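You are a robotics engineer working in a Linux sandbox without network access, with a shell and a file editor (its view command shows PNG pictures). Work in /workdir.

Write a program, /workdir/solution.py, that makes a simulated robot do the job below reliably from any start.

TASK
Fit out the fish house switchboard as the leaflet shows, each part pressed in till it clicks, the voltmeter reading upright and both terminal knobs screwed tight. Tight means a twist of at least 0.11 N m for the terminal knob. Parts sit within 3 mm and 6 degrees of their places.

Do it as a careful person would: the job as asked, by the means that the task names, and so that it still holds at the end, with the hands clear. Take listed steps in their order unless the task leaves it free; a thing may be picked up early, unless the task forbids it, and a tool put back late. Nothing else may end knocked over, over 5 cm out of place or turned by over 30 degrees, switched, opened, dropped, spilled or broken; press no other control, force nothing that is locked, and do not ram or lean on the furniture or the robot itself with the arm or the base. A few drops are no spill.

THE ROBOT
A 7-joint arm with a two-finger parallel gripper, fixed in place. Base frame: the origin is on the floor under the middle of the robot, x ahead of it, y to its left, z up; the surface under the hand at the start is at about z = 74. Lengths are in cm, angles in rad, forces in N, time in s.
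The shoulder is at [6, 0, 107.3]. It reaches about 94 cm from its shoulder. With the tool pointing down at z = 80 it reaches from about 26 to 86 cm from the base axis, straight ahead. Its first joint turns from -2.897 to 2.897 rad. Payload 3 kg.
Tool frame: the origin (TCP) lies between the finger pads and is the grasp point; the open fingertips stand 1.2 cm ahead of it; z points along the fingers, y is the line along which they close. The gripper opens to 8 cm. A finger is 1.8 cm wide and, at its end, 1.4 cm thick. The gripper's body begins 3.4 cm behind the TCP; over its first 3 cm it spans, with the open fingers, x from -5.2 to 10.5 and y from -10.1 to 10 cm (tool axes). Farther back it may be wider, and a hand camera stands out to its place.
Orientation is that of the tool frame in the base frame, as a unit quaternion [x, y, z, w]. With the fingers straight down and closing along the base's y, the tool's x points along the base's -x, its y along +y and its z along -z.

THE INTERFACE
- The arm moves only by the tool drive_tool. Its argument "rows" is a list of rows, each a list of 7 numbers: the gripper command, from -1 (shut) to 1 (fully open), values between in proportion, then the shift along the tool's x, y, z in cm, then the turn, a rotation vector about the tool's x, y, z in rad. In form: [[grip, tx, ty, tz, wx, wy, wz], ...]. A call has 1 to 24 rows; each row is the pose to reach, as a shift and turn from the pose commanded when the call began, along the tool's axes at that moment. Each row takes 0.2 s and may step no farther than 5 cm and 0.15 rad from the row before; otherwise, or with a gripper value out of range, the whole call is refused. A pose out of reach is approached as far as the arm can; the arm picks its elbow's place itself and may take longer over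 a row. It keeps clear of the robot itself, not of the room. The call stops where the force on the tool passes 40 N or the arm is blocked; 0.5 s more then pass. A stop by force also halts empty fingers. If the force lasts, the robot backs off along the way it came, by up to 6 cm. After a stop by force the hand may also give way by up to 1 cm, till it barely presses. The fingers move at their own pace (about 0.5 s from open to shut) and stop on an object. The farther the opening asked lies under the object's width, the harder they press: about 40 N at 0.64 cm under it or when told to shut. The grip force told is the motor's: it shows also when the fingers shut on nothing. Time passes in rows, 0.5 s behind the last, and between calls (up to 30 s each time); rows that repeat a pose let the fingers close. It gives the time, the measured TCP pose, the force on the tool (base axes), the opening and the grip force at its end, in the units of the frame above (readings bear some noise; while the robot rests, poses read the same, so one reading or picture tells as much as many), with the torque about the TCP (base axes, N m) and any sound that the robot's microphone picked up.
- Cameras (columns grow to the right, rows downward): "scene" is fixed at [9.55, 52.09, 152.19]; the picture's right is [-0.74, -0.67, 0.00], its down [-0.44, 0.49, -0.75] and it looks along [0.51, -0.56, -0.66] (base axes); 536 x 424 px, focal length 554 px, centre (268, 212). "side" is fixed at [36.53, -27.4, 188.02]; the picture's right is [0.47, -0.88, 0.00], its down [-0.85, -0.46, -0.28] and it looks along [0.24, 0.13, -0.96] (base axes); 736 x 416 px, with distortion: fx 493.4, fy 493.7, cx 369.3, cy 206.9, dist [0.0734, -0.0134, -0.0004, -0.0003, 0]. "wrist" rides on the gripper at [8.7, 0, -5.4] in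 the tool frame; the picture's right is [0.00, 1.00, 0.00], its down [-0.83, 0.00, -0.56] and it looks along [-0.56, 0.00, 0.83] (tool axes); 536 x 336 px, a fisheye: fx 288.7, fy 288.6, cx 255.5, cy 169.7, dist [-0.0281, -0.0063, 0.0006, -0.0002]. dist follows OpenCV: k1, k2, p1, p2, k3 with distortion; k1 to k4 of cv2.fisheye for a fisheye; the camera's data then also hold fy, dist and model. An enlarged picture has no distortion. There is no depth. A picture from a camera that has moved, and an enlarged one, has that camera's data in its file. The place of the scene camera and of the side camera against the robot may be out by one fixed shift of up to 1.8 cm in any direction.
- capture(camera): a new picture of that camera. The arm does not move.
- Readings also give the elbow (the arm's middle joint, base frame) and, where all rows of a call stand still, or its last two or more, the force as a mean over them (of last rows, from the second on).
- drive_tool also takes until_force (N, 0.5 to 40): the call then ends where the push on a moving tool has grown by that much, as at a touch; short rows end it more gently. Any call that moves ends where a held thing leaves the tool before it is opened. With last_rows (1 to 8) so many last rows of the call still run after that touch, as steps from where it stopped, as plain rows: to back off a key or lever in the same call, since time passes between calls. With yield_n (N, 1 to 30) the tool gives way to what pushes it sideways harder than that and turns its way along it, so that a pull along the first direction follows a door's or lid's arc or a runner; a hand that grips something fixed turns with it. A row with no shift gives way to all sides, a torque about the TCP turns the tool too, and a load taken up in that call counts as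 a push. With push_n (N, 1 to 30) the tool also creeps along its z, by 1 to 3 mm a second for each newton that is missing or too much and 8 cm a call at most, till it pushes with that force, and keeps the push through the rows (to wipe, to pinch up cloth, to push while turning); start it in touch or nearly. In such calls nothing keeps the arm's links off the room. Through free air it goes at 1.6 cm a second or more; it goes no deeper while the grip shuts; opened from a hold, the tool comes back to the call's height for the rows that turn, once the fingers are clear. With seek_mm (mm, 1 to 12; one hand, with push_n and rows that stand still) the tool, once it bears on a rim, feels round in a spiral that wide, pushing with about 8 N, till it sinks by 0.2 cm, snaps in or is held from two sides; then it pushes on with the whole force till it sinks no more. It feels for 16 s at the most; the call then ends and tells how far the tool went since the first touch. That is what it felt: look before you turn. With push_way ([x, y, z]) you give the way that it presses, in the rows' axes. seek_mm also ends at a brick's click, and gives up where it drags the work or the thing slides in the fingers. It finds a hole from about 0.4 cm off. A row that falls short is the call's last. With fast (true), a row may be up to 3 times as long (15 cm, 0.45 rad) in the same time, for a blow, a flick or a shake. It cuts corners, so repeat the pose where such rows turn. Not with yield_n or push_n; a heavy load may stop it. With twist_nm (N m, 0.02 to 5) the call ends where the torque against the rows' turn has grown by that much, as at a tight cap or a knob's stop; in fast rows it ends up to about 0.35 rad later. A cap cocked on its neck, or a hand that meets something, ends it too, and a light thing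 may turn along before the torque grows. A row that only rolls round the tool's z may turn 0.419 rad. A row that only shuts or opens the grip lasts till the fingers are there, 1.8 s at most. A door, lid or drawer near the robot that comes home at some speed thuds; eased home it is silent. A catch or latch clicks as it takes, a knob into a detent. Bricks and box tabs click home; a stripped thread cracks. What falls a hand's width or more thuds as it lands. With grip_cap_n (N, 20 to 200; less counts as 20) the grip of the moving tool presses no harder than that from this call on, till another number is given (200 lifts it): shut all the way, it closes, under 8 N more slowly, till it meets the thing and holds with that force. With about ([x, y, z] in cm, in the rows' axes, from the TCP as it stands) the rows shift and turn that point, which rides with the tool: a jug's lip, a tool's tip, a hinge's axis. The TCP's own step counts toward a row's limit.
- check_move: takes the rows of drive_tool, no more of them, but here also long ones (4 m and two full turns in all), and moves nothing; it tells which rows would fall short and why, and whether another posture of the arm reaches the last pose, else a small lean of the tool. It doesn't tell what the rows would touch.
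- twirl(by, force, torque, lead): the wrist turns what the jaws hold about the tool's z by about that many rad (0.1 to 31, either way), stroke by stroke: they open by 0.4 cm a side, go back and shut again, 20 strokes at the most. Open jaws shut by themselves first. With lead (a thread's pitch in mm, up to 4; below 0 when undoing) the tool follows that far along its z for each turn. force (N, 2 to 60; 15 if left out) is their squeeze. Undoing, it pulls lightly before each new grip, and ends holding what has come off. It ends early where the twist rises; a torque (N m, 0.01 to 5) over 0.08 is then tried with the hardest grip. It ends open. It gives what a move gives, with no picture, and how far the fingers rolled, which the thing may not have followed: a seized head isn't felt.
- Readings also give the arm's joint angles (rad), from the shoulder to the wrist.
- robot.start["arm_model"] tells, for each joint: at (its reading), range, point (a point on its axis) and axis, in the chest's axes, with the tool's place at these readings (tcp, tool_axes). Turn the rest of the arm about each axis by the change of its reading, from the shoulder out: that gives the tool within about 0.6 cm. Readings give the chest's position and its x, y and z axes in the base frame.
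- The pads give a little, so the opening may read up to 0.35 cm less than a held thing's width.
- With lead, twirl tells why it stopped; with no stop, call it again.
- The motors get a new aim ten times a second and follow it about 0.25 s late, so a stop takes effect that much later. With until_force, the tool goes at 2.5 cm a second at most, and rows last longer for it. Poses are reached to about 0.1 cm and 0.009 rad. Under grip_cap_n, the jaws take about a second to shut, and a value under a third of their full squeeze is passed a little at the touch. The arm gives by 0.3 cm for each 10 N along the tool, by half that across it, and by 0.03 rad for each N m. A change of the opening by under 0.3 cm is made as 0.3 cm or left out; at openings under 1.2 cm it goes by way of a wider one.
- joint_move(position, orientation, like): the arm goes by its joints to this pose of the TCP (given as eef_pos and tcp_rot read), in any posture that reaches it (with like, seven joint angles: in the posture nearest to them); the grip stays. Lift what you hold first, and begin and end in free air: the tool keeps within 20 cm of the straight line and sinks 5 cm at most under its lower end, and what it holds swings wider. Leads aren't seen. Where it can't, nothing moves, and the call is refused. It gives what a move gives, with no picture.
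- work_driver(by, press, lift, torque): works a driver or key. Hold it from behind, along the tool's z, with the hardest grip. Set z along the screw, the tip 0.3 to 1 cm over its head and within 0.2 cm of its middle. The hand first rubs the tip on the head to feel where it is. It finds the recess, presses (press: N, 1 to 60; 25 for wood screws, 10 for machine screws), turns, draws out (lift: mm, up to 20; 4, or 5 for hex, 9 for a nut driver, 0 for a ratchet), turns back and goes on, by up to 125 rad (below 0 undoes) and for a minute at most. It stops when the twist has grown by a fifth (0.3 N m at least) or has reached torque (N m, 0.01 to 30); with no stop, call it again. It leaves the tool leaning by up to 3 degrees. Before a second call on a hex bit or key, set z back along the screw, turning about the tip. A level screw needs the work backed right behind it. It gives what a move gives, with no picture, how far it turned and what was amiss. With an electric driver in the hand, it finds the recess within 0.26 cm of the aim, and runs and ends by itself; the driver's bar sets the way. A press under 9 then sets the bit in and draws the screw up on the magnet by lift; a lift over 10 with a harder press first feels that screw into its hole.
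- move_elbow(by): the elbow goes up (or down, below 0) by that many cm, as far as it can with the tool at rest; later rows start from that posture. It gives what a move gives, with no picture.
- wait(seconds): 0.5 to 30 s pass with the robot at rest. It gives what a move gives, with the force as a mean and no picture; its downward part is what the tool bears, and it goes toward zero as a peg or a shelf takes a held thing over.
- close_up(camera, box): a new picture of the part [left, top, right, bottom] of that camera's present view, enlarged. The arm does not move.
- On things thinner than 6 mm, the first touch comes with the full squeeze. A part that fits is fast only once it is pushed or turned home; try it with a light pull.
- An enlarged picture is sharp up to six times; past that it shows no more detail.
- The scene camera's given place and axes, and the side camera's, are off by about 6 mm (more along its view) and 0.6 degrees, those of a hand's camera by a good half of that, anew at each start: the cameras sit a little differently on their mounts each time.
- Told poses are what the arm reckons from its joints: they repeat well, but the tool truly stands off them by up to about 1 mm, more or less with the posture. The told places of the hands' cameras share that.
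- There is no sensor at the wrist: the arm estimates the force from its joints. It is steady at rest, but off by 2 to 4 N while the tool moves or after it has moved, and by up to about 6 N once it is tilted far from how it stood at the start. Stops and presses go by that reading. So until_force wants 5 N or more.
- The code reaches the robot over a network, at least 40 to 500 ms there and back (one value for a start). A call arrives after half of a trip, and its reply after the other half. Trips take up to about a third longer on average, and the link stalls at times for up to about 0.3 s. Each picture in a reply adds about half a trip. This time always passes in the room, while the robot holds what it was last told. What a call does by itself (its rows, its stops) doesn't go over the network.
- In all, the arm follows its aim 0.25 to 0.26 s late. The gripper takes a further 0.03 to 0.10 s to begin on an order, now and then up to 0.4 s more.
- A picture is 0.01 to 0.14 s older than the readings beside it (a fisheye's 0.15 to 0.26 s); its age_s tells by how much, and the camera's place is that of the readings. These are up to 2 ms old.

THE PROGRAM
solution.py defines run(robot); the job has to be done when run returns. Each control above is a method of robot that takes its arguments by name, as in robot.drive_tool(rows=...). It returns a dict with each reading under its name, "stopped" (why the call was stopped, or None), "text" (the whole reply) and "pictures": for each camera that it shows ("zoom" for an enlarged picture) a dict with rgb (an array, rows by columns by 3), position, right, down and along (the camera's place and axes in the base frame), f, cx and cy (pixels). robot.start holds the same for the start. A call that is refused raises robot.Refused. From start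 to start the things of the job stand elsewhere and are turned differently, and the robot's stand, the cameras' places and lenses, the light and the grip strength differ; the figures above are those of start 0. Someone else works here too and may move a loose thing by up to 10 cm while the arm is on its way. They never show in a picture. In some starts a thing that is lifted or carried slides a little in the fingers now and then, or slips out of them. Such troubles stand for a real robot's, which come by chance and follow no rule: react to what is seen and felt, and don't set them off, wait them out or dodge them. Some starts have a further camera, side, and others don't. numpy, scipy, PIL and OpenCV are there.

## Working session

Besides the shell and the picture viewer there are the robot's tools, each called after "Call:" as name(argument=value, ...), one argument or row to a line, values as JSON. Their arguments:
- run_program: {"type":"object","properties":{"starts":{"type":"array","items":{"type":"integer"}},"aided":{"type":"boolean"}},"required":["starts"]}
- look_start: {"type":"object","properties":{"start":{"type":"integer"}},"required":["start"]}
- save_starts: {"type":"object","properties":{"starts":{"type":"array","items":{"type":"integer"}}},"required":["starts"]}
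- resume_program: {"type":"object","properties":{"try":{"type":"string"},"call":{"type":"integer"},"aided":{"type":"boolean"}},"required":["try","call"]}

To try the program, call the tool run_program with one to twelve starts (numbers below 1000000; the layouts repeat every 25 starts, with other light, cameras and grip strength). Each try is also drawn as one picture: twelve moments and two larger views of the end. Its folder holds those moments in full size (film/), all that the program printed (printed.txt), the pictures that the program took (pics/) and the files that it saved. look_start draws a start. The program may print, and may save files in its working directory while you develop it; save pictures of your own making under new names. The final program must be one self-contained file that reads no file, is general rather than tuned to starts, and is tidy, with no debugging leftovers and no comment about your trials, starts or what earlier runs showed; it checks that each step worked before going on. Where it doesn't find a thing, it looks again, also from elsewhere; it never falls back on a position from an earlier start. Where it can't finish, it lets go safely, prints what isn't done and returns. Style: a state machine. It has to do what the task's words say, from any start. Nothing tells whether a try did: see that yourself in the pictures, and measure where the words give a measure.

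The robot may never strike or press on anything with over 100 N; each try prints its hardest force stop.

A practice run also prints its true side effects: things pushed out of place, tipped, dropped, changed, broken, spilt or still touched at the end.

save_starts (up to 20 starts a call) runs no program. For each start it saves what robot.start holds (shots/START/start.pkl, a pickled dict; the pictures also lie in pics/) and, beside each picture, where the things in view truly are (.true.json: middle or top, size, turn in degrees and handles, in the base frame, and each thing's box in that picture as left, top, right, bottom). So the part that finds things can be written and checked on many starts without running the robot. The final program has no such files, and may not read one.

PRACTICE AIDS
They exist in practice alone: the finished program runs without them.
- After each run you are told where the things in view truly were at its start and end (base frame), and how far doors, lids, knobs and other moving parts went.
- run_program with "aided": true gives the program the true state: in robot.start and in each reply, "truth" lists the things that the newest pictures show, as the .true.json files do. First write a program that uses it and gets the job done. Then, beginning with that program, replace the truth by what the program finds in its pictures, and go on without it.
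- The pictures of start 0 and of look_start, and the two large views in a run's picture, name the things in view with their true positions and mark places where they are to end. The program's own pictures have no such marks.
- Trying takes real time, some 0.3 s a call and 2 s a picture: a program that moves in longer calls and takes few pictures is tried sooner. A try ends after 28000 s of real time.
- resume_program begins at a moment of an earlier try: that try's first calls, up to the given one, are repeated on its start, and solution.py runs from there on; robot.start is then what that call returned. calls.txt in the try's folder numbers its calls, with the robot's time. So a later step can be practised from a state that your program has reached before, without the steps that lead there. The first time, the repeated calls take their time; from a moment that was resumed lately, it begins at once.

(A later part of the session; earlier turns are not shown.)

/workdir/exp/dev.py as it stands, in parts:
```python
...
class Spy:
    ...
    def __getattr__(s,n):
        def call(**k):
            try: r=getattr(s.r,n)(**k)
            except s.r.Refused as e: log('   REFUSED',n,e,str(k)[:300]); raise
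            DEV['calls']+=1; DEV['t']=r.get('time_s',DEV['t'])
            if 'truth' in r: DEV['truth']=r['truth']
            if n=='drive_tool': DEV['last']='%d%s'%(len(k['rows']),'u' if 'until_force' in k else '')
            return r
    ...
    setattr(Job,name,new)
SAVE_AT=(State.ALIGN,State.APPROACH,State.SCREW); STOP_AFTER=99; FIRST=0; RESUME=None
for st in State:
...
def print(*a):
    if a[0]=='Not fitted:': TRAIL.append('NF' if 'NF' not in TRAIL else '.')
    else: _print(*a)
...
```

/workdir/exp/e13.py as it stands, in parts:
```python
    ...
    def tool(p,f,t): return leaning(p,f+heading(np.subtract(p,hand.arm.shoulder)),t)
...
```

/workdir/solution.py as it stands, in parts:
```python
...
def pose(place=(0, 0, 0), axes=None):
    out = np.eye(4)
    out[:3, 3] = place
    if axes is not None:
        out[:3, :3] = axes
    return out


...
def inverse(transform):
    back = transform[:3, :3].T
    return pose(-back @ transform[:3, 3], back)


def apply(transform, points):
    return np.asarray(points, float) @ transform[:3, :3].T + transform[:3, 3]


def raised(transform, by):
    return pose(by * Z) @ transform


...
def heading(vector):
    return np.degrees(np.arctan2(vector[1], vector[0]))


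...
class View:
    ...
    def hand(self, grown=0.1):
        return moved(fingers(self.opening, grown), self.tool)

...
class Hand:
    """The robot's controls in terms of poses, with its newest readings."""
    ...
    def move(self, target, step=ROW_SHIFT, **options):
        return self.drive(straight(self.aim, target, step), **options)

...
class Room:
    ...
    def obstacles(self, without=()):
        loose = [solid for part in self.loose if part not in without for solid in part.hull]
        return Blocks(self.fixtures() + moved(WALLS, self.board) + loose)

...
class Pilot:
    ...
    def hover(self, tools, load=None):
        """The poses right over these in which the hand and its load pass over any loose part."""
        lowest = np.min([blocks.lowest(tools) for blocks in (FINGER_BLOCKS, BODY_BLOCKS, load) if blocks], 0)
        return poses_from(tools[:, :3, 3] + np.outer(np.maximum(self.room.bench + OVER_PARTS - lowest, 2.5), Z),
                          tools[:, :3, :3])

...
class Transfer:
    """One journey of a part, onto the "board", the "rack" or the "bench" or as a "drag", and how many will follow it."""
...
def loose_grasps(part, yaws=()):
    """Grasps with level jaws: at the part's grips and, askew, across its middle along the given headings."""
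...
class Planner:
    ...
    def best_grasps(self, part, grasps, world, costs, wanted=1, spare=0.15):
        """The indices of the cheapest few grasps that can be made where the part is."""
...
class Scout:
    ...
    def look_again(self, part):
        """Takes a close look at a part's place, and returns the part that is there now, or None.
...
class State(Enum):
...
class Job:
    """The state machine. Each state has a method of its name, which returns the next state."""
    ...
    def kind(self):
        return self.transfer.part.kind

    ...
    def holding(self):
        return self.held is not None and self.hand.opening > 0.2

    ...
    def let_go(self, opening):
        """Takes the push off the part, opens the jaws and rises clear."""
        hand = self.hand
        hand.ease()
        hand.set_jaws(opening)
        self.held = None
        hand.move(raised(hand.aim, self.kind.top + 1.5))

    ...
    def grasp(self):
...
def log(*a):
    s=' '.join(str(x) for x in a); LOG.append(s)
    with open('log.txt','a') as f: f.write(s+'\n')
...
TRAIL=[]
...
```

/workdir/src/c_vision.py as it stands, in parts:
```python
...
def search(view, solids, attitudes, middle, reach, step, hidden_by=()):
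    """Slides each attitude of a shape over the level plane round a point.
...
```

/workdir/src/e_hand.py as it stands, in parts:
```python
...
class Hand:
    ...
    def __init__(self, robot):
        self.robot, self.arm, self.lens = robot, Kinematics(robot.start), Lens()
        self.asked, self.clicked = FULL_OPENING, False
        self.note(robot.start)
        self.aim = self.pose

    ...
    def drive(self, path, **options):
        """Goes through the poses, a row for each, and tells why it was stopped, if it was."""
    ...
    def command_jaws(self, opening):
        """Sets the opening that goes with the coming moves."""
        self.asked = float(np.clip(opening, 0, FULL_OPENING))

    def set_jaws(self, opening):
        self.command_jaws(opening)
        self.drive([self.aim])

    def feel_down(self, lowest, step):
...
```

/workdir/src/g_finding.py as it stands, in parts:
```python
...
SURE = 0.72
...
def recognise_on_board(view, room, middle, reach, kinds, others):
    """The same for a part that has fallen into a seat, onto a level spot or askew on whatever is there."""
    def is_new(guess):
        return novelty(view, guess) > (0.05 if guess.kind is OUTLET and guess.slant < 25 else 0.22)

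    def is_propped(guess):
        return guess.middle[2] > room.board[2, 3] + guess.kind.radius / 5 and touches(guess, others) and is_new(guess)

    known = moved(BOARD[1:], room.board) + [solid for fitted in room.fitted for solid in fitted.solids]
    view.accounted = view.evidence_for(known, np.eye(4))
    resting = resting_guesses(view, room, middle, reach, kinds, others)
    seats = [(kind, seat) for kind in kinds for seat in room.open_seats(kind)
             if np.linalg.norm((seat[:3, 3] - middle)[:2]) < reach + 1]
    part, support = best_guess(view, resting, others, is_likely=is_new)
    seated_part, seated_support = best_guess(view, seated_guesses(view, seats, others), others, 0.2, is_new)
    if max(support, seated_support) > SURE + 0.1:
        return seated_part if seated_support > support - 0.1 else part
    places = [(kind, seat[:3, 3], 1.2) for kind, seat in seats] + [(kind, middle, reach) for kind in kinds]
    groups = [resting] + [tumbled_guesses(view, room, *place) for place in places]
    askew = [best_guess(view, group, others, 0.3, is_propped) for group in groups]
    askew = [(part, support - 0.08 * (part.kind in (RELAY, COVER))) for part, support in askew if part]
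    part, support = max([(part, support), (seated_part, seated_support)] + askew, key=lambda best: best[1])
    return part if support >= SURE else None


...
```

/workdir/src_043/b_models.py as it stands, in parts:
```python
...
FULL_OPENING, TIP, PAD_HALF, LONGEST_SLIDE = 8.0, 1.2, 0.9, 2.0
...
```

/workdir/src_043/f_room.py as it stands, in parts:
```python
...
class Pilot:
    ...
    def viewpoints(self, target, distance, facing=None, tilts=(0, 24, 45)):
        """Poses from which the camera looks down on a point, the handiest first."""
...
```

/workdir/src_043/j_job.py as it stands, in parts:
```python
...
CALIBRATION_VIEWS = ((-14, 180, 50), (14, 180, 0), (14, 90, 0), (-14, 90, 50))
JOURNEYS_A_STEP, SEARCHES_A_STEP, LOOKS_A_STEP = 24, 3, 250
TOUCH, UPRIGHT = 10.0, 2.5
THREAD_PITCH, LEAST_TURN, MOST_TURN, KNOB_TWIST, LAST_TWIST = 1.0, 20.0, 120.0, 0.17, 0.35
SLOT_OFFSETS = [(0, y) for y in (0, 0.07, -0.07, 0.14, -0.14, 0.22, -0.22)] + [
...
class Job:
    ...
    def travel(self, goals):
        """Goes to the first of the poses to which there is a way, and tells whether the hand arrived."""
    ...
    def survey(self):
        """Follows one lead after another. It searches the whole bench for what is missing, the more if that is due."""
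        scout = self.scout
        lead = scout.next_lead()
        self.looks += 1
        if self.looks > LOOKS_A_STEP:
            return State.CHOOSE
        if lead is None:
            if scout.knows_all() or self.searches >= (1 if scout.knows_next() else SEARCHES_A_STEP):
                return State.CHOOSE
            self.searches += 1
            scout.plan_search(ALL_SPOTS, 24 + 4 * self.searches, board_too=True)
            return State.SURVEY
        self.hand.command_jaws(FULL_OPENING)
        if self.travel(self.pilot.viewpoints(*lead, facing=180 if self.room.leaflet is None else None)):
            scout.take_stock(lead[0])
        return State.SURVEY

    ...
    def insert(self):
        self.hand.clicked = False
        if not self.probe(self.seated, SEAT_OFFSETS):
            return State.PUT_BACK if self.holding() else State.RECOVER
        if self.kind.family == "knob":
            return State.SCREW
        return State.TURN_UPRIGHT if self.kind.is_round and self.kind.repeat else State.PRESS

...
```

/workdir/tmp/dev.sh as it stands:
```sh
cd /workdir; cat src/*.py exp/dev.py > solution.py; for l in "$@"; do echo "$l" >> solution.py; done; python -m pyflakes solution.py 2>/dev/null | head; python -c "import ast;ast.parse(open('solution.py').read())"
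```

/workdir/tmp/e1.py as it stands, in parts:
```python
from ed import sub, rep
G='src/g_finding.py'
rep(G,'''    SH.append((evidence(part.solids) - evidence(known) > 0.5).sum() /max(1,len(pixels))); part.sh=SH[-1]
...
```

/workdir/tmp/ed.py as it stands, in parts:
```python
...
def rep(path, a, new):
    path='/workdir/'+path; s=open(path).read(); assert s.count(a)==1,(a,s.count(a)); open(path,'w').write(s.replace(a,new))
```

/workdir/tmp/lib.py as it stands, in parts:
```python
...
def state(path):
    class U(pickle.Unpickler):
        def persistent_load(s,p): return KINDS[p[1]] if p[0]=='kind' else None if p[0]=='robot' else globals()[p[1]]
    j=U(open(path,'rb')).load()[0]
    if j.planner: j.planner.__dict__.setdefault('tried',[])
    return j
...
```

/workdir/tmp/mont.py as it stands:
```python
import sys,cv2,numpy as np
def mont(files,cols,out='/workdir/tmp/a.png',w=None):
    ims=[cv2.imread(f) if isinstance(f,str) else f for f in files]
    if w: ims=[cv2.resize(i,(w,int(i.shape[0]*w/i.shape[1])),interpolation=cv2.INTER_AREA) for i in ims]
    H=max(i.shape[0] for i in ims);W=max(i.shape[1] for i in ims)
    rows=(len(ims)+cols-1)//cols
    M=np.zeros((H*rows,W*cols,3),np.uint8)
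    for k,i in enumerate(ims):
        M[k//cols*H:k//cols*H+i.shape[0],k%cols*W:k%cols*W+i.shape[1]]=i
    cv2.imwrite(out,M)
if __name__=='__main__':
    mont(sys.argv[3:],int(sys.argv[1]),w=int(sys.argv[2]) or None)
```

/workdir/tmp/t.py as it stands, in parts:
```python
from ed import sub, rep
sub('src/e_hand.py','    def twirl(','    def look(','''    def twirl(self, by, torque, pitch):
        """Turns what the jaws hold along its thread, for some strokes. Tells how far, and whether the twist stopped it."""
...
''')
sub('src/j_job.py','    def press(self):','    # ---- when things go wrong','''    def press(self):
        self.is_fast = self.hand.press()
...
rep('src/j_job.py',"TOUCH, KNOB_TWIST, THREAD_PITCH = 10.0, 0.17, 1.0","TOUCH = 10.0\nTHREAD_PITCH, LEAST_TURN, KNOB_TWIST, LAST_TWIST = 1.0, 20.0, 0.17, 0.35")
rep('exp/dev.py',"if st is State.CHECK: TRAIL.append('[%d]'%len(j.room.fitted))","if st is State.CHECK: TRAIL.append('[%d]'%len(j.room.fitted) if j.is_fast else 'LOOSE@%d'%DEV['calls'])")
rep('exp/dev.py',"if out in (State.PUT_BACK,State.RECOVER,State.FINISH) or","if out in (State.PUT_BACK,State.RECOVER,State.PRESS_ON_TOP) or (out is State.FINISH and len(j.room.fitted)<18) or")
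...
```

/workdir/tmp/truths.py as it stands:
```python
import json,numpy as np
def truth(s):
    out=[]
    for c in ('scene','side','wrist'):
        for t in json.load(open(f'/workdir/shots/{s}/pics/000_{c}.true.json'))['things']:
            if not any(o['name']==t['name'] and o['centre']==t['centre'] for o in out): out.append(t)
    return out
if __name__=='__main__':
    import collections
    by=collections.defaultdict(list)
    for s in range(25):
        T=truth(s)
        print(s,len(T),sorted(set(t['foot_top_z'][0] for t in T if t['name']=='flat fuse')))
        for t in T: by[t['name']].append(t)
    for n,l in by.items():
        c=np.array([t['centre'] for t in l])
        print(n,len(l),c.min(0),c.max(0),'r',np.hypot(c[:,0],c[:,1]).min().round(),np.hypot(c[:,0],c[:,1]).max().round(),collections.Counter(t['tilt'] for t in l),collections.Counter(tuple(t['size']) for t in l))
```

```bash
cd /workdir && cp -r src src_044pre && python - <<'E'
import sys; sys.path.insert(0,'tmp')
from ed import sub, rep
rep('src/g_finding.py',"    return part if support >= SURE else None\n","    return part if support > SURE - 0.1 else None\n")
rep('src/j_job.py',"LOOKS_A_STEP = 24, 3, 250","LOOKS_A_STEP = 40, 3, 250")
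rep('src/j_job.py',"""        if self.travel(self.pilot.viewpoints(*lead, facing=180 if self.room.leaflet is None else None)):
""","""        facing = 180 if self.room.leaflet is None else SEARCH_SIDES[self.searches]
        if self.travel(self.pilot.viewpoints(*lead, facing=facing)):
""")
rep('src/j_job.py',"TOUCH, UPRIGHT = 10.0, 2.5\n","SEARCH_SIDES = (None, None, 90, 270)\nTOUCH, UPRIGHT = 10.0, 2.5\n")
rep('src/e_hand.py',"""    def set_jaws(self, opening):
        self.command_jaws(opening)
        self.drive([self.aim])
""","""    def set_jaws(self, opening, gently=False):
        self.command_jaws(opening)
        self.drive([self.aim], **({"grip_cap_n": 20 if gently else 200} if gently != self.is_gentle else {}))
        self.is_gentle = gently
""")
rep('src/e_hand.py',"self.asked, self.clicked = FULL_OPENING, False","self.asked, self.clicked, self.is_gentle = FULL_OPENING, False, False")
rep('exp/dev.py',"            DEV['calls']+=1;","            if DEV['calls']>CAP: raise Stop\n            DEV['calls']+=1;")
rep('exp/dev.py',"STOP_AFTER=99;","STOP_AFTER=99; CAP=4500;")
E
cat exp/drop2.py; cat exp/dragtest.py; grep -n "Stop" exp/dev.py
```

```text
# ---- practice only: open the jaws right over the seat, and twist round parts
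DROP=0.6; DROPPED=set(); RNG=[None]
_align=Job.align
def align_(j):
    hand,t=j.hand,j.transfer; key=len(j.room.fitted)+SKIPPED[0]; rng=RNG[0]
    if key in DROPPED or rng.random()>DROP:
        out=_align(j)
        if out is State.INSERT and j.kind.is_round and j.kind.repeat and ('tw',key) not in DROPPED:
            DROPPED.add(('tw',key)); a=rng.choice([-1,1])*rng.uniform(4,20); TRAIL.append('TW%.0f'%a)
            j.seated=about(j.seated,apply(j.held,(0,0,0)),[0,0,0,0,0,np.radians(a)])
        return out
    DROPPED.add(key)
    hand.move(raised(hand.aim,rng.uniform(-1.6,2)))
    hand.set_jaws(min(8,t.grasp.opening)); j.held=None
    log('  DROP c%d'%DEV['calls'],j.kind.name,hand.pose[:3,3],hand.reply.get('heard','')); TRAIL.append('D%d'%DEV['calls'])
    return State.RECOVER
Job.align=align_
SKIPPED=[0]
_run=Job.run
def jrun(j,state=State.FIND_BOARD):
    RNG[0]=np.random.default_rng(int(abs(j.hand.joints@[1e5,2e5,3e5,4e5,5e5,6e5,7e5]))+int(j.robot.start['pictures']['wrist']['rgb'].sum()))
    while True:
        _run(j,state)
        if j.room is None or len(j.room.fitted)>=len(STEPS) or SKIPPED[0]>=3: break
        TRAIL[:]=[t for t in TRAIL if t not in('NF','.')]+['SKIP:'+STEPS[len(j.room.fitted)][0].name]
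        del STEPS[len(j.room.fitted)]; SKIPPED[0]+=1; globals()["STOP_AFTER"]-=1; j.journeys=j.searches=0; j.scout.leads=[]; state=State.CHOOSE
Job.run=jrun

# ---- practice only: drag each kind once
_nj=Planner.next_journey; DRAGGED=set()
def nj(p,parts,seat):
    for part in parts:
        if part.kind not in DRAGGED:
            t=p.dragging(part,p.room.obstacles([part]))
            if t: DRAGGED.add(part.kind); return t
    return _nj(p,parts,seat)
Planner.next_journey=nj
25:            if DEV['calls']>CAP: raise Stop
67:class Stop(Exception): pass
75:        if st is State.CHOOSE and len(j.room.fitted)>=STOP_AFTER: raise Stop
99:    except Stop: pass
```

```bash
cd /workdir && cat > exp/squirt.py <<'E'

# ---- practice only: how often does a grasp of a lying fuse fail?
EX={'n':0,'rng':None,'res':[]}; LIMIT=72
_sj=Hand.set_jaws
Hand.set_jaws=lambda h,o,gently=False:_sj(h,o,EX.get('g',False) and o==0)
def choose_(j):
    if EX['rng'] is None: EX['rng']=np.random.default_rng(int(j.robot.start['pictures']['wrist']['rgb'].sum()))
    rng,room=EX['rng'],j.room; j.looks=0; j.planner.failed.clear()
    if EX['n']>=LIMIT: return State.FINISH
    cls=['head','mid','diag'][EX['n']//2%3]; EX['g']=bool(EX['n']%2)
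    F=[p for p in room.loose if p.kind.family=='fuse' and abs(p.pose[2,1])>0.95 and p.floor<room.bench+.3 and apply(inverse(room.board),p.middle)[1]>-24]
    F.sort(key=lambda p:np.linalg.norm(p.middle-j.hand.aim[:3,3]))
    for part in F:
        yaw=heading(part.pose[:3,0])+(rng.choice([-1,1])*rng.uniform(38,62) if cls=='diag' else rng.uniform(-5,5))
        G=loose_grasps(part,[yaw]); tl=lambda g:round(np.degrees(np.arcsin(g.tool[2,0])))
        G=[g for g in G if (bool(g.width)==(cls=='head')) and (abs(tl(g)) in ((12,24) if cls=='diag' else (0,)))]
        for i in j.planner.best_grasps(part,G,room.obstacles([part]),rng.uniform(0,3,len(G))):
            j.transfer=Transfer(part,G[i],part.pose,'bench',0,1); EX['cls']=cls; return State.APPROACH
    EX['n']+=1; j.searches=0
    return State.CHOOSE
_g=Job.grasp
def grasp_(j):
    part=j.transfer.part; W=[]
    sj=Hand.set_jaws
    def rec(h,o,gently=False): sj(h,o); W.append((h.opening,h.reply['finger_force'])) if o==0 else None
    Hand.set_jaws=rec
    out=_g(j); Hand.set_jaws=sj
    if W:
        ok=out is State.CARRY
        if ok:
            j.hand.move(raised(j.hand.aim,1.5)); ok=j.holding(); j.hand.move(raised(j.hand.aim,-1.47)); j.let_go(j.transfer.grasp.opening)
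            j.hand.move(j.pilot.hover(j.hand.aim[None])[0]); j.room.loose.append(part); j.scout.look_again(part); out=State.CHOOSE
        log('  EXP',EX['cls'],EX['g'],ok,W[0],part.middle); EX['res'].append((EX['cls'],EX['g'],ok)); EX['n']+=1
        TRAIL.clear(); TRAIL.append(str(sorted(Counter(EX['res']).items())).replace('False','F').replace('True','T').replace(' ','').replace("'",''))
    return out
Job.choose=choose_; Job.grasp=grasp_
_f=Job.finish
def fin(j): _f(j); raise Stop
Job.finish=fin
E
sh tmp/dev.sh; cat exp/squirt.py >> solution.py
```

```text
(no output)
```

Call:
run_program(
  starts=[100,102,107,115,57,62],
)

```text
start 100: the program ran to its end; ended at 965 s after 845 calls; force stops 0; side effects: none; picture: runs/045_start100/film.png
truly, at the start (base frame, cm): flat fuse middle [78.1, -4.2, 74.2], turned -166.0 degrees; flat fuse middle [48.3, -33.3, 74.2], turned 114.0 degrees; flat fuse middle [45.8, -25.9, 74.2], turned 135.0 degrees; flat fuse middle [60.9, -29.1, 74.2], turned -113.0 degrees; flat fuse middle [36.9, -34.1, 74.2], turned 130.0 degrees; flat fuse middle [43.3, -31.7, 74.2], turned 55.0 degrees; fuse cover middle [75.9, -32.7, 75.2], turned -67.0 degrees; cube relay middle [46.9, 8.7, 75.4], turned -149.0 degrees; cube relay middle [78.0, 18.3, 75.4], turned 0.0 degrees; rocker switch middle [46.2, -0.1, 75.2], turned -107.0 degrees; rocker switch middle [68.6, 14.0, 75.2], turned 137.0 degrees; rocker switch middle [51.8, -26.7, 75.2], turned 37.0 degrees; voltmeter middle [79.3, 3.4, 75.8], turned 41.0 degrees; usb charger middle [59.8, 25.5, 75.8], turned -153.0 degrees; power outlet middle [59.8, 5.4, 75.8], turned -8.0 degrees; dome lamp middle [87.9, 25.1, 75.7], turned -157.0 degrees
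truly, at the end (base frame, cm): flat fuse middle [78.1, -4.2, 74.2], turned -166.0 degrees; flat fuse middle [49.1, -37.5, 74.2], turned -161.0 degrees; flat fuse middle [44.8, -25.8, 74.2], turned 111.0 degrees; flat fuse middle [60.9, -29.1, 74.2], turned -113.0 degrees; flat fuse middle [36.9, -34.1, 74.2], turned 130.0 degrees; flat fuse middle [40.0, -32.6, 74.2], turned 85.0 degrees; fuse cover middle [75.9, -32.7, 75.2], turned -67.0 degrees; cube relay middle [46.9, 8.7, 75.4], turned -149.0 degrees; cube relay middle [78.0, 18.3, 75.4], turned 0.0 degrees; rocker switch middle [46.2, -0.1, 75.2], turned -107.0 degrees; rocker switch middle [68.6, 14.0, 75.2], turned 137.0 degrees; rocker switch middle [51.8, -26.7, 75.2], turned 37.0 degrees; voltmeter middle [79.3, 3.4, 75.8], turned 41.0 degrees; usb charger middle [59.8, 25.5, 75.8], turned -153.0 degrees; power outlet middle [59.8, 5.4, 75.8], turned -8.0 degrees; dome lamp middle [87.9, 25.1, 75.7], turned -157.0 degrees
[((diag,F,F),1),((diag,F,T),7),((diag,T,T),9),((head,F,T),8),((head,T,T),8),((mid,F,T),9),((mid,T,T),9)]
calls 845 pics 140 t 965.1 cpu 61 real 1004

start 102: the program ran to its end; ended at 1461 s after 1111 calls; force stops 5, the hardest at 40 N; side effects: none; picture: runs/045_start102/film.png
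truly, at the start (base frame, cm): flat fuse middle [85.0, -4.1, 74.2], turned -128.0 degrees; flat fuse middle [52.6, -22.1, 74.2], turned -172.0 degrees; flat fuse middle [55.1, 3.3, 74.2], turned 25.0 degrees; flat fuse middle [48.2, 18.7, 74.2], turned -32.0 degrees; flat fuse middle [67.0, -3.7, 74.2], turned 177.0 degrees; flat fuse middle [75.9, -3.8, 74.2], turned 106.0 degrees; fuse cover middle [48.3, -9.4, 75.2], turned -145.0 degrees; cube relay middle [69.8, 44.3, 75.4], turned -81.0 degrees; cube relay middle [52.2, 58.1, 75.4], turned 179.0 degrees; rocker switch middle [82.8, 27.7, 75.2], turned -97.0 degrees; rocker switch middle [58.4, 51.1, 75.2], turned -42.0 degrees; rocker switch middle [63.0, 38.1, 75.2], turned -162.0 degrees; voltmeter middle [78.7, 44.1, 75.8], turned -150.0 degrees; usb charger middle [47.4, 49.7, 75.8], turned 56.0 degrees; power outlet middle [53.6, 24.6, 75.8], turned 39.0 degrees; dome lamp middle [72.3, 59.6, 75.7], turned -11.0 degrees
truly, at the end (base frame, cm): flat fuse middle [77.0, 0.5, 74.2], turned 102.0 degrees; flat fuse middle [51.2, -23.5, 74.2], turned -126.0 degrees; flat fuse middle [54.9, 3.1, 74.2], turned 33.0 degrees; flat fuse middle [39.9, 20.5, 74.2], turned -60.0 degrees; flat fuse middle [67.8, -3.2, 74.2], turned -141.0 degrees; flat fuse middle [75.9, -3.8, 74.2], turned 106.0 degrees; fuse cover middle [48.3, -9.4, 75.2], turned -145.0 degrees; cube relay middle [69.8, 44.3, 75.4], turned -81.0 degrees; cube relay middle [52.2, 58.1, 75.4], turned 179.0 degrees; rocker switch middle [82.8, 27.7, 75.2], turned -97.0 degrees; rocker switch middle [58.4, 51.1, 75.2], turned -42.0 degrees; rocker switch middle [63.0, 38.1, 75.2], turned -162.0 degrees; voltmeter middle [78.7, 44.1, 75.8],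 turned -150.0 degrees; usb charger middle [47.4, 49.7, 75.8], turned 56.0 degrees; power outlet middle [53.6, 24.6, 75.8], turned 39.0 degrees; dome lamp middle [72.3, 59.6, 75.7], turned -11.0 degrees
[((diag,F,F),3),((diag,F,T),9),((diag,T,T),12),((head,F,T),10),((head,T,T),10),((mid,F,T),11),((mid,T,T),11)]
calls 1111 pics 183 t 1461.2 cpu 67 real 1450

start 107: the program ran to its end; ended at 1255 s after 1182 calls; force stops 7, the hardest at 40 N; side effects: none; picture: runs/045_start107/film.png
truly, at the start (base frame, cm): flat fuse middle [75.9, -27.6, 74.2], turned 24.0 degrees; flat fuse middle [69.1, -25.5, 74.2], turned -154.0 degrees; flat fuse middle [43.0, -13.9, 74.2], turned 52.0 degrees; flat fuse middle [72.4, -44.9, 74.2], turned 47.0 degrees; flat fuse middle [75.6, -33.3, 74.2], turned 129.0 degrees; flat fuse middle [64.2, -25.1, 74.2], turned 130.0 degrees; fuse cover middle [44.2, -23.6, 75.2], turned 58.0 degrees; cube relay middle [51.4, -14.3, 75.4], turned -40.0 degrees; cube relay middle [72.2, 44.7, 75.4], turned 98.0 degrees; rocker switch middle [52.6, 24.8, 75.2], turned -126.0 degrees; rocker switch middle [44.9, 3.6, 75.2], turned -77.0 degrees; rocker switch middle [52.1, -4.3, 75.2], turned 140.0 degrees; voltmeter middle [59.0, 26.9, 75.8], turned -169.0 degrees; usb charger middle [43.1, 10.5, 75.8], turned -50.0 degrees; power outlet middle [73.9, 34.3, 75.8], turned -78.0 degrees; dome lamp middle [36.5, 29.0, 75.7], turned -123.0 degrees
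truly, at the end (base frame, cm): flat fuse middle [68.0, -29.1, 74.2], turned -35.0 degrees; flat fuse middle [71.5, -28.1, 74.2], turned -82.0 degrees; flat fuse middle [43.0, -13.9, 74.2], turned 52.0 degrees; flat fuse middle [72.4, -44.9, 74.2], turned 47.0 degrees; flat fuse middle [75.6, -33.3, 74.2], turned 129.0 degrees; flat fuse middle [64.1, -24.3, 74.2], turned 97.0 degrees; fuse cover middle [44.2, -23.6, 75.2], turned 58.0 degrees; cube relay middle [51.4, -14.3, 75.4], turned -40.0 degrees; cube relay middle [72.2, 44.7, 75.4], turned 98.0 degrees; rocker switch middle [52.6, 24.8, 75.2], turned -126.0 degrees; rocker switch middle [44.9, 3.6, 75.2], turned -77.0 degrees; rocker switch middle [52.1, -4.3, 75.2], turned 140.0 degrees; voltmeter middle [59.0, 26.9, 75.8], turned -169.0 degrees; usb charger middle [43.1, 10.5, 75.8], turned -50.0 degrees; power outlet middle [73.9, 34.3, 75.8], turned -78.0 degrees; dome lamp middle [36.5, 29.0, 75.7], turned -123.0 degrees
[((diag,F,F),1),((diag,F,T),11),((diag,T,F),1),((diag,T,T),11),((head,F,T),12),((head,T,T),12),((mid,F,T),12),((mid,T,T),12)]
calls 1182 pics 187 t 1254.9 cpu 76 real 1301

start 115: the program ran to its end; ended at 1436 s after 1184 calls; force stops 1, the hardest at 40 N; side effects: none; picture: runs/045_start115/film.png
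truly, at the start (base frame, cm): flat fuse middle [68.7, -13.7, 74.2], turned 15.0 degrees; flat fuse middle [89.2, 4.4, 74.2], turned 12.0 degrees; flat fuse middle [50.5, 17.7, 74.2], turned -84.0 degrees; flat fuse middle [71.9, -4.2, 74.2], turned 91.0 degrees; flat fuse middle [51.7, 7.0, 74.2], turned -97.0 degrees; flat fuse middle [73.5, -10.5, 74.2], turned -32.0 degrees; fuse cover middle [84.1, -9.4, 75.2], turned 75.0 degrees; cube relay middle [62.0, 43.4, 75.4], turned 167.0 degrees; cube relay middle [55.7, 43.8, 75.4], turned -29.0 degrees; rocker switch middle [51.8, 35.4, 75.2], turned -169.0 degrees; rocker switch middle [42.2, 43.7, 75.2], turned 34.0 degrees; rocker switch middle [57.3, 66.7, 75.2], turned -28.0 degrees; voltmeter middle [83.2, 10.5, 75.8], turned -38.0 degrees; usb charger middle [83.0, 36.1, 75.8], turned 117.0 degrees; power outlet middle [69.0, 51.1, 75.8], turned -133.0 degrees; dome lamp middle [66.8, 63.2, 75.7], turned -46.0 degrees
truly, at the end (base frame, cm): flat fuse middle [69.6, -20.3, 74.2], turned -90.0 degrees; flat fuse middle [89.2, 4.4, 74.2], turned 12.0 degrees; flat fuse middle [50.5, 17.7, 74.2], turned -84.0 degrees; flat fuse middle [74.7, -1.5, 74.2], turned -68.0 degrees; flat fuse middle [52.5, 6.2, 74.2], turned -136.0 degrees; flat fuse middle [66.2, -6.8, 74.2], turned 105.0 degrees; fuse cover middle [84.1, -9.4, 75.2], turned 75.0 degrees; cube relay middle [62.0, 43.4, 75.4], turned 167.0 degrees; cube relay middle [55.7, 43.8, 75.4], turned -29.0 degrees; rocker switch middle [51.8, 35.4, 75.2], turned -169.0 degrees; rocker switch middle [42.2, 43.7, 75.2], turned 34.0 degrees; rocker switch middle [57.3, 66.7, 75.2], turned -28.0 degrees; voltmeter middle [80.6, 1.4, 75.8], turned -37.0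 degrees; usb charger middle [83.0, 36.1, 75.8], turned 117.0 degrees; power outlet middle [69.0, 51.1, 75.8], turned -133.0 degrees; dome lamp middle [66.8, 63.2, 75.7], turned -46.0 degrees
[((diag,F,F),1),((diag,F,T),11),((diag,T,F),6),((diag,T,T),6),((head,F,T),12),((head,T,T),12),((mid,F,T),12),((mid,T,T),12)]
calls 1184 pics 195 t 1435.9 cpu 83 real 1476

start 57: the program ran to its end; ended at 1296 s after 1188 calls; force stops 4, the hardest at 40 N; side effects: none; picture: runs/045_start57/film.png
truly, at the start (base frame, cm): flat fuse middle [75.9, -27.6, 74.2], turned 24.0 degrees; flat fuse middle [69.1, -25.5, 74.2], turned -154.0 degrees; flat fuse middle [43.0, -13.9, 74.2], turned 52.0 degrees; flat fuse middle [72.4, -44.8, 74.2], turned 47.0 degrees; flat fuse middle [75.6, -33.3, 74.2], turned 129.0 degrees; flat fuse middle [64.2, -25.0, 74.2], turned 130.0 degrees; fuse cover middle [44.2, -23.6, 75.2], turned 58.0 degrees; cube relay middle [51.4, -14.2, 75.4], turned -40.0 degrees; cube relay middle [72.2, 44.7, 75.4], turned 98.0 degrees; rocker switch middle [52.6, 24.9, 75.2], turned -126.0 degrees; rocker switch middle [44.9, 3.6, 75.2], turned -77.0 degrees; rocker switch middle [52.1, -4.3, 75.2], turned 140.0 degrees; voltmeter middle [59.0, 26.9, 75.8], turned -169.0 degrees; usb charger middle [43.1, 10.5, 75.8], turned -50.0 degrees; power outlet middle [73.9, 34.4, 75.8], turned -78.0 degrees; dome lamp middle [36.5, 29.0, 75.7], turned -123.0 degrees
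truly, at the end (base frame, cm): flat fuse middle [74.6, -30.0, 74.2], turned 105.0 degrees; flat fuse middle [69.1, -25.1, 74.2], turned -117.0 degrees; flat fuse middle [43.0, -13.9, 74.2], turned 52.0 degrees; flat fuse middle [72.4, -44.8, 74.2], turned 47.0 degrees; flat fuse middle [76.4, -37.9, 74.2], turned -103.0 degrees; flat fuse middle [74.6, -21.9, 74.2], turned 15.0 degrees; fuse cover middle [44.2, -23.6, 75.2], turned 58.0 degrees; cube relay middle [51.4, -14.2, 75.4], turned -40.0 degrees; cube relay middle [72.2, 44.7, 75.4], turned 98.0 degrees; rocker switch middle [52.6, 24.9, 75.2], turned -126.0 degrees; rocker switch middle [44.9, 3.6, 75.2], turned -77.0 degrees; rocker switch middle [52.1, -4.3, 75.2], turned 140.0 degrees; voltmeter middle [59.0, 26.9, 75.8], turned -169.0 degrees; usb charger middle [43.1, 10.5, 75.8], turned -50.0 degrees; power outlet middle [73.9, 34.4, 75.8], turned -78.0 degrees; dome lamp middle [36.5, 29.0, 75.7], turned -123.0 degrees
[((diag,F,F),2),((diag,F,T),10),((diag,T,F),3),((diag,T,T),9),((head,F,F),1),((head,F,T),11),((head,T,T),12),((mid,F,T),12),((mid,T,T),12)]
calls 1188 pics 192 t 1296.1 cpu 81 real 1355

start 62: the program ran to its end; ended at 1230 s after 1197 calls; force stops 6, the hardest at 40 N; side effects: none; picture: runs/045_start62/film.png
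truly, at the start (base frame, cm): flat fuse middle [58.4, -20.3, 74.2], turned 125.0 degrees; flat fuse middle [68.3, -20.4, 74.2], turned 102.0 degrees; flat fuse middle [79.5, -9.4, 74.2], turned 114.0 degrees; flat fuse middle [48.9, -42.0, 74.2], turned 46.0 degrees; flat fuse middle [46.9, -9.3, 74.2], turned -109.0 degrees; flat fuse middle [74.4, -38.0, 74.2], turned -73.0 degrees; fuse cover middle [71.7, -28.3, 75.2], turned -165.0 degrees; cube relay middle [43.0, 7.6, 75.4], turned -40.0 degrees; cube relay middle [51.9, 8.4, 75.4], turned -89.0 degrees; rocker switch middle [37.4, 22.9, 75.2], turned -34.0 degrees; rocker switch middle [63.5, 29.4, 75.2], turned 150.0 degrees; rocker switch middle [44.9, 0.1, 75.2], turned -115.0 degrees; voltmeter middle [90.1, 27.5, 75.8], turned 91.0 degrees; usb charger middle [62.5, 18.8, 75.8], turned 3.0 degrees; power outlet middle [78.2, -3.2, 75.8], turned 154.0 degrees; dome lamp middle [68.3, 41.4, 75.7], turned 101.0 degrees
truly, at the end (base frame, cm): flat fuse middle [58.4, -20.3, 74.2], turned 125.0 degrees; flat fuse middle [68.3, -20.4, 74.2], turned 102.0 degrees; flat fuse middle [79.5, -9.4, 74.2], turned 114.0 degrees; flat fuse middle [52.0, -55.9, 74.2], turned -156.0 degrees; flat fuse middle [46.9, -9.3, 74.2], turned -109.0 degrees; flat fuse middle [73.6, -36.8, 74.2], turned -84.0 degrees; fuse cover middle [71.7, -28.3, 75.2], turned -165.0 degrees; cube relay middle [43.0, 7.6, 75.4], turned -40.0 degrees; cube relay middle [51.9, 8.4, 75.4], turned -89.0 degrees; rocker switch middle [37.4, 22.9, 75.2], turned -34.0 degrees; rocker switch middle [63.5, 29.4, 75.2], turned 150.0 degrees; rocker switch middle [44.9, 0.1, 75.2], turned -115.0 degrees; voltmeter middle [90.1, 27.5, 75.8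], turned 91.0 degrees; usb charger middle [62.5, 18.8, 75.8], turned 3.0 degrees; power outlet middle [78.2, -3.2, 75.8], turned 154.0 degrees; dome lamp middle [68.3, 41.4, 75.7], turned 101.0 degrees
[((diag,F,F),3),((diag,F,T),9),((diag,T,F),3),((diag,T,T),9),((head,F,T),12),((head,T,T),12),((mid,F,T),12),((mid,T,T),12)]
calls 1197 pics 203 t 1230.1 cpu 83 real 1329
```

```bash
cd /workdir; python - <<'E'
import re,glob,numpy as np
for d in sorted(glob.glob('runs/045_*')):
    L=open(d+'/log.txt').read()
    for m in re.finditer(r'tilt (\S+) width (\S+)\nAPPROACH(?:(?!\nCHOOSE).)*?  EXP (\w+) (\w+) (\w+) \((.*?)\) \[(.*?)\](.*?)(?=\nCHOOSE)',L,re.S):
        if m[5]=='False':
            p=np.array(m[7].split(),float); F=[np.array(x.split(),float) for x in re.findall(r'recognise at .*? -> \w+ fuse \[(.*?)\]',m[8])]
            print(d[-3:],m[3],'gentle' if m[4]=='True' else 'hard','tilt',m[1],m[6],[round(float(np.linalg.norm(f-p)),1) for f in F])
E
python - <<'E'
import re,glob,collections
C=collections.Counter()
for d in sorted(glob.glob('/workdir/runs/045_*')):
    L=open(d+'/log.txt').read()
    for m in re.finditer(r'tilt (\S+) width (\S+)\nAPPROACH(?:(?!\nCHOOSE).)*?  EXP (\w+) (\w+) (\w+) ',L,re.S): C[(m[3],m[1],m[5])]+=1
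print(sorted(C.items()))
E
```

```text
[]
```

```bash
cd /workdir && ls runs | tail -8; grep -n -B14 -A12 "EXP diag.*False (" runs/045_start115/log.txt | sed -n 1,70p | cut -c1-200
```

```text
043_start66
043_start69
045_start100
045_start102
045_start107
045_start115
045_start57
045_start62
167-    look_again red fuse [71.79 -4.27 74.23] sl89 y-1 -> red fuse [71.74 -4.22 74.22] sl89 y-1 0.98
168-  EXP diag False True (2.26, 36.4) [71.79 -4.27 74.23]
169-APPROACH c131 t174 cpu27
170-   c132 t176 swing at [71.77 -4.17 80.6 ] err [ 0.01  0.02 -0.05] q [-0.1  0.7  0.   1.9  0.8  0.5 -1.7] dq 0.03 w 3.96  
171-   c134 look v41 [71.74 -4.22 74.22] 2.8596323032349593
172-    look_again red fuse [71.74 -4.22 74.22] sl89 y-1 -> red fuse [71.76 -4.21 74.22] sl89 y-1 0.88
173-GRASP c134 t177 cpu27
174-   c135 t178 rows 1 at [71.77 -4.16 80.6 ] err [-0.01  0.02 -0.05] 0.1 F [-0.1  0.8 -0.9] w 3.96  
175-   c136 t181 rows 5u at [71.8  -4.18 75.66] err [ 0.02 -0.   -0.04] 0.1 F [-0.3  0.8 -1.3] w 3.96  
176-   c137 t182 rows 2 at [71.77 -4.17 75.5 ] err [-0.01  0.01  0.25] 0.1 F [-2.8  1.2  4.5] w 3.96  
177-   c138 t183 rows 1 at [71.77 -4.17 75.5 ] err [-0.01  0.01 -0.02] 0.1 F [-0.8  0.5 -1.1] w 3.96  
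178-   c139 t186 rows 1 at [71.77 -4.17 75.5 ] err [-0.01  0.01 -0.02] 0.1 F [-0.6  0.5 -1.7] w 0.0  
179-   c140 t187 rows 1 at [71.77 -4.17 75.5 ] err [-0.01  0.01 -0.02] 0.1 F [-0.6  0.5 -1.6] w 3.9  
180-   c141 t188 rows 2 at [71.78 -4.24 80.65] err [ 0.   -0.06 -0.  ] 0.2 F [-0.2  0.4 -0.6] w 3.9  
181:  EXP diag True False (0.0, 19.5) [71.76 -4.21 74.22]
182-SURVEY c141 t188 cpu27
183-   c142 t190 rows 1 at [71.8  -4.24 80.65] err [ 0.02 -0.06 -0.  ] 0.1 F [-0.3  0.5 -0.5] w 7.96  
184-   c143 t192 swing at [74.91  0.48 95.6 ] err [ 0.01 -0.02 -0.01] q [ 0.1  0.7  0.   1.3 -0.3  1.4 -0.8] dq 0.00 w 7.96  
185-   c145 look v42
186-   c146 look v43 [60.04 -4.07 75.77] 9
187-    rack fit [ 0.    0.02 -0.02] -0.04 0.84 len 65 [60.04 -4.06 75.75]
188-   c147 look v44 [63.79 -4.36 74.99] 8.078398744070014
189-    recognise at [63.79 -4.36 74.99] -> None
190-   c148 look v45 [74.31 -1.67 74.99] 3
191-    recognise at [74.31 -1.67 74.99] -> red fuse [74.65 -1.58 74.23] sl89 y-162
192-   c149 look v46 [81.45  1.91 74.99] 3.5381034864743244
193-    recognise at [81.45  1.91 74.99] -> voltmeter [80.62  1.35 75.81] sl0 y-37
--
287-    look_again blue fuse [ 73.52 -10.61  74.22] sl89 y-122 -> blue fuse [ 73.96 -11.51  74.23] sl89 y-162 0.96
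288-  EXP diag False True (1.77, 36.8) [ 73.52 -10.61  74.22]
289-APPROACH c227 t289 cpu35
290-   c228 t292 swing at [ 73.99 -11.58  80.54] err [-0.01 -0.04 -0.01] q [-0.2  0.9 -0.   1.4  0.1  1.   0.5] dq 0.01 w 3.96  
291-   c230 look v57 [ 73.96 -11.51  74.23] 2.8596323032349593
292-    look_again blue fuse [ 73.96 -11.51  74.23] sl89 y-162 -> blue fuse [ 73.98 -11.54  74.23] sl89 y-161 0.95
293-GRASP c230 t294 cpu35
294-   c231 t295 rows 1 at [ 74.   -11.54  80.52] err [-0.02  0.03 -0.03] 0.2 F [ 0.3  1.1 -0.2] w 3.96  
295-   c232 t298 rows 5u at [ 73.98 -11.53  75.54] err [-0.04  0.04 -0.06] 0.2 F [-0.3  0.8 -0.4] w 3.96  
296-   c233 t299 rows 2 at [ 74.01 -11.55  75.4 ] err [-0.01  0.02  0.25] 0.3 F [-3.1  1.7  5.5] w 3.98  
297-   c234 t300 rows 1 at [ 74.01 -11.56  75.41] err [-0.01  0.01 -0.01] 0.2 F [-0.4  0.9  0.2] w 3.96  
298-   c235 t302 rows 1 at [ 74.   -11.56  75.41] err [-0.02  0.01 -0.01] 0.2 F [-0.4  1.  -0.5] w 0.0  
299-   c236 t304 rows 1 at [ 74.   -11.56  75.41] err [-0.02  0.01 -0.01] 0.2 F [-0.4  1.1 -0.4] w 3.9  
300-   c237 t305 rows 2 at [ 73.96 -11.53  80.57] err [-0.06  0.04  0.02] 0.2 F [ 0.2  0.1 -1.6] w 3.9  
301:  EXP diag True False (0.0, 27.1) [ 73.98 -11.54  74.23]
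302-SURVEY c237 t305 cpu35
303-   c238 t306 rows 1 at [ 73.98 -11.55  80.56] err [-0.04  0.02  0.01] 0.2 F [ 0.4  0.1 -1.3] w 8.0  
304-   c239 t308 swing at [ 75.94 -16.84  95.61] err [-0.01  0.01  0.  ] q [-0.3  0.9 -0.   1.   0.3  1.5  0.8] dq 0.01 w 8.0  
305-   c241 look v58
306-   c242 look v59 [60.04 -4.07 75.77] 9
307-    rack fit [-0.04  0.05 -0.02] -0.14 0.69 len 65 [60.   -4.02 75.75]
308-   c243 look v60 [63.77 -4.18 74.99] 7.863869693996091
309-    recognise at [63.77 -4.18 74.99] -> None
310-   c244 look v61 [ 71.8  -10.    74.99] 3
311-    recognise at [ 71.8  -10.    74.99] -> blue fuse [71.72 -9.83 74.23] sl89 y-79
312-SURVEY c244 t309 cpu39
313-APPROACH c244 t309 cpu39
--
608-  EXP mid True True (1.83, 17.8) [ 68.42 -13.66  74.22]
609-APPROACH c489 t601 cpu46
610-   c490 t602 rows 1 at [ 68.45 -13.64  80.53] err [0.03 0.02 0.  ] 0.2 F [-1.3  0.7 -0.8] w 3.93  
611-   c491 t604 swing at [ 68.39 -13.66  80.65] err [ 0.05 -0.01 -0.  ] q [-0.2  0.9  0.   1.4 -0.1  1.3 -3.3] dq 0.01 w 3.93  
612-   c493 look v94 [ 68.38 -13.65  74.22] 2.8596323032349593
613-    look_again red fuse [ 68.38 -13.65  74.22] sl89 y-49 -> red fuse [ 68.34 -13.63  74.22] sl89 y-49 0.89
614-GRASP c493 t606 cpu46
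615-   c494 t607 rows 1 at [ 68.36 -13.65  80.66] err [ 0.06 -0.02  0.01] 0.2 F [-0.1 -0.2 -1. ] w 3.93  
616-   c495 t610 rows 5u at [ 68.35 -13.62  75.67] err [ 0.05  0.01 -0.02] 0.2 F [-0.6  0.  -1.1] w 3.93  
617-   c496 t611 rows 2 at [ 68.34 -13.63  75.51] err [0.04 0.   0.27] 0.2 F [-4.2  0.6  5.9] w 3.93  
618-   c497 t612 rows 1 at [ 68.34 -13.63  75.52] err [ 0.04  0.   -0.01] 0.1 F [-1.1  0.1 -0.4] w 3.93  
619-   c498 t613 rows 1 at [ 68.33 -13.64  75.51] err [ 0.03 -0.01 -0.02] 0.1 F [-0.7 -0.1 -0.7] w 0.0  
620-   c499 t614 rows 1 at [ 68.33 -13.64  75.52] err [ 0.03 -0.01 -0.01] 0.1 F [-0.5 -0.1 -1. ] w 4.0  
621-   c500 t615 rows 2 at [ 68.29 -13.59  80.64] err [-0.01  0.04 -0.01] 0.1 F [-0.4  1.4 -1.4] w 4.0  
```

```bash
cd /workdir/tmp && cat > sq.py <<'E'
from lib import *
import re,collections
C=collections.Counter(); R=[]
for d in sorted(glob.glob('/workdir/runs/045_*')):
    L=open(d+'/log.txt').read()
    for blk in re.split(r'\n(?=APPROACH)',L)[1:]:
        m=re.search(r'EXP (\w+) (\w+) (\w+) \((\S+), (\S+)\) \[(.*?)\](.*)',blk,re.S)
        if not m: continue
        t=state(d+'/st_%04d_approach.pkl'%int(re.match(r'APPROACH c(\d+)',blk)[1])).transfer; T=t.grasp.tool; P=t.part
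        loc=inverse(P.pose)[:3,:3]@T[:3,1]; ang=np.degrees(np.arctan2(abs(loc[2]),abs(loc[0]))); tilt=round(np.degrees(np.arcsin(T[2,0])))
        p=np.array(m[6].split(),float); F=[np.linalg.norm(np.array(x.split(),float)-p) for x in re.findall(r'-> \w+ fuse \[(.*?)\]',m[7])]
        R.append((m[1],m[2],m[3],tilt,round(ang),float(m[4]),round(min(F),1) if F else None))
for r in R:
    if r[2]=='False': print(r)
for k in sorted({(r[0],abs(r[3])) for r in R}):
    v=[r for r in R if (r[0],abs(r[3]))==k]; print(k,len(v),sum(r[2]=='False' for r in v))
for a in range(35,65,5):
    v=[r for r in R if r[0]=='diag' and a<=r[4]<a+5]; print(a,len(v),sum(r[2]=='False' for r in v),sorted(round(r[5],1) for r in v))
E
OMP_NUM_THREADS=1 python sq.py
```

```text
('diag', 'False', 'False', 24, 56, 0.0, np.float64(7.0))
('diag', 'False', 'False', 24, 49, 0.0, np.float64(7.4))
('diag', 'False', 'False', 12, 53, 0.0, np.float64(8.5))
('diag', 'False', 'False', -24, 56, 0.0, np.float64(3.3))
('diag', 'False', 'False', 24, 60, 0.0, np.float64(8.9))
('diag', 'True', 'False', 24, 59, 0.0, np.float64(2.6))
('diag', 'True', 'False', -24, 54, 0.0, np.float64(3.9))
('diag', 'True', 'False', 12, 60, 0.0, np.float64(2.8))
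('diag', 'False', 'False', -24, 49, 0.0, np.float64(2.4))
('diag', 'True', 'False', -12, 58, 0.09, np.float64(5.9))
('diag', 'True', 'False', 24, 49, 0.0, np.float64(2.2))
('diag', 'True', 'False', -24, 52, 0.0, np.float64(3.8))
('diag', 'True', 'False', -12, 54, 0.0, np.float64(2.9))
('head', 'False', 'False', 0, 0, 0.0, np.float64(9.2))
('diag', 'True', 'False', 12, 49, 0.0, np.float64(2.8))
('diag', 'True', 'False', 12, 57, 1.78, None)
('diag', 'False', 'False', 24, 51, 0.0, np.float64(14.4))
('diag', 'True', 'False', 12, 52, 0.0, np.float64(4.8))
('diag', 'False', 'False', 24, 45, 0.0, np.float64(3.9))
('diag', 'True', 'False', 12, 61, 0.0, np.float64(2.2))
('diag', 'False', 'False', 12, 50, 0.0, np.float64(10.7))
('diag', 'True', 'False', -12, 54, 0.71, None)
('diag', 'False', 'False', 24, 55, 0.0, np.float64(8.8))
('diag', 'False', 'False', 12, 53, 0.0, np.float64(2.4))
('diag', 'True', 'False', 12, 60, 0.0, np.float64(2.8))
('diag', 12) 80 12
('diag', 24) 57 12
('head', 0) 132 1
('mid', 0) 136 0
35 7 0 [1.8, 1.8, 1.8, 1.8, 2.0, 2.0, 2.1]
40 33 0 [1.7, 1.8, 1.8, 1.8, 1.8, 1.8, 1.8, 1.8, 1.8, 1.8, 2.0, 2.0, 2.1, 2.1, 2.1, 2.1, 2.2, 2.2, 2.2, 2.2, 2.2, 2.3, 2.3, 2.3, 2.3, 2.3, 2.3, 2.3, 2.3, 2.3, 2.3, 2.3, 2.3]
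45 23 5 [0.0, 0.0, 0.0, 0.0, 0.0, 1.8, 1.8, 1.8, 1.8, 1.8, 2.0, 2.1, 2.3, 2.3, 2.3, 2.3, 2.3, 2.3, 2.3, 2.3, 2.3, 2.3, 2.3]
50 29 9 [0.0, 0.0, 0.0, 0.0, 0.0, 0.0, 0.0, 0.0, 0.7, 1.1, 1.1, 1.1, 1.1, 1.1, 1.7, 1.8, 1.8, 1.8, 1.8, 1.8, 1.8, 1.9, 2.3, 2.3, 2.3, 2.3, 2.3, 2.3, 2.4]
55 22 6 [0.0, 0.0, 0.0, 0.0, 0.1, 1.1, 1.1, 1.1, 1.2, 1.7, 1.7, 1.7, 1.8, 1.8, 1.8, 1.8, 1.8, 1.8, 1.8, 2.2, 2.3, 2.3]
60 23 4 [0.0, 0.0, 0.0, 0.0, 1.1, 1.2, 1.2, 1.2, 1.7, 1.7, 1.8, 1.8, 1.8, 1.8, 1.8, 1.8, 1.8, 1.8, 1.8, 1.8, 1.8, 2.2, 2.3]
```

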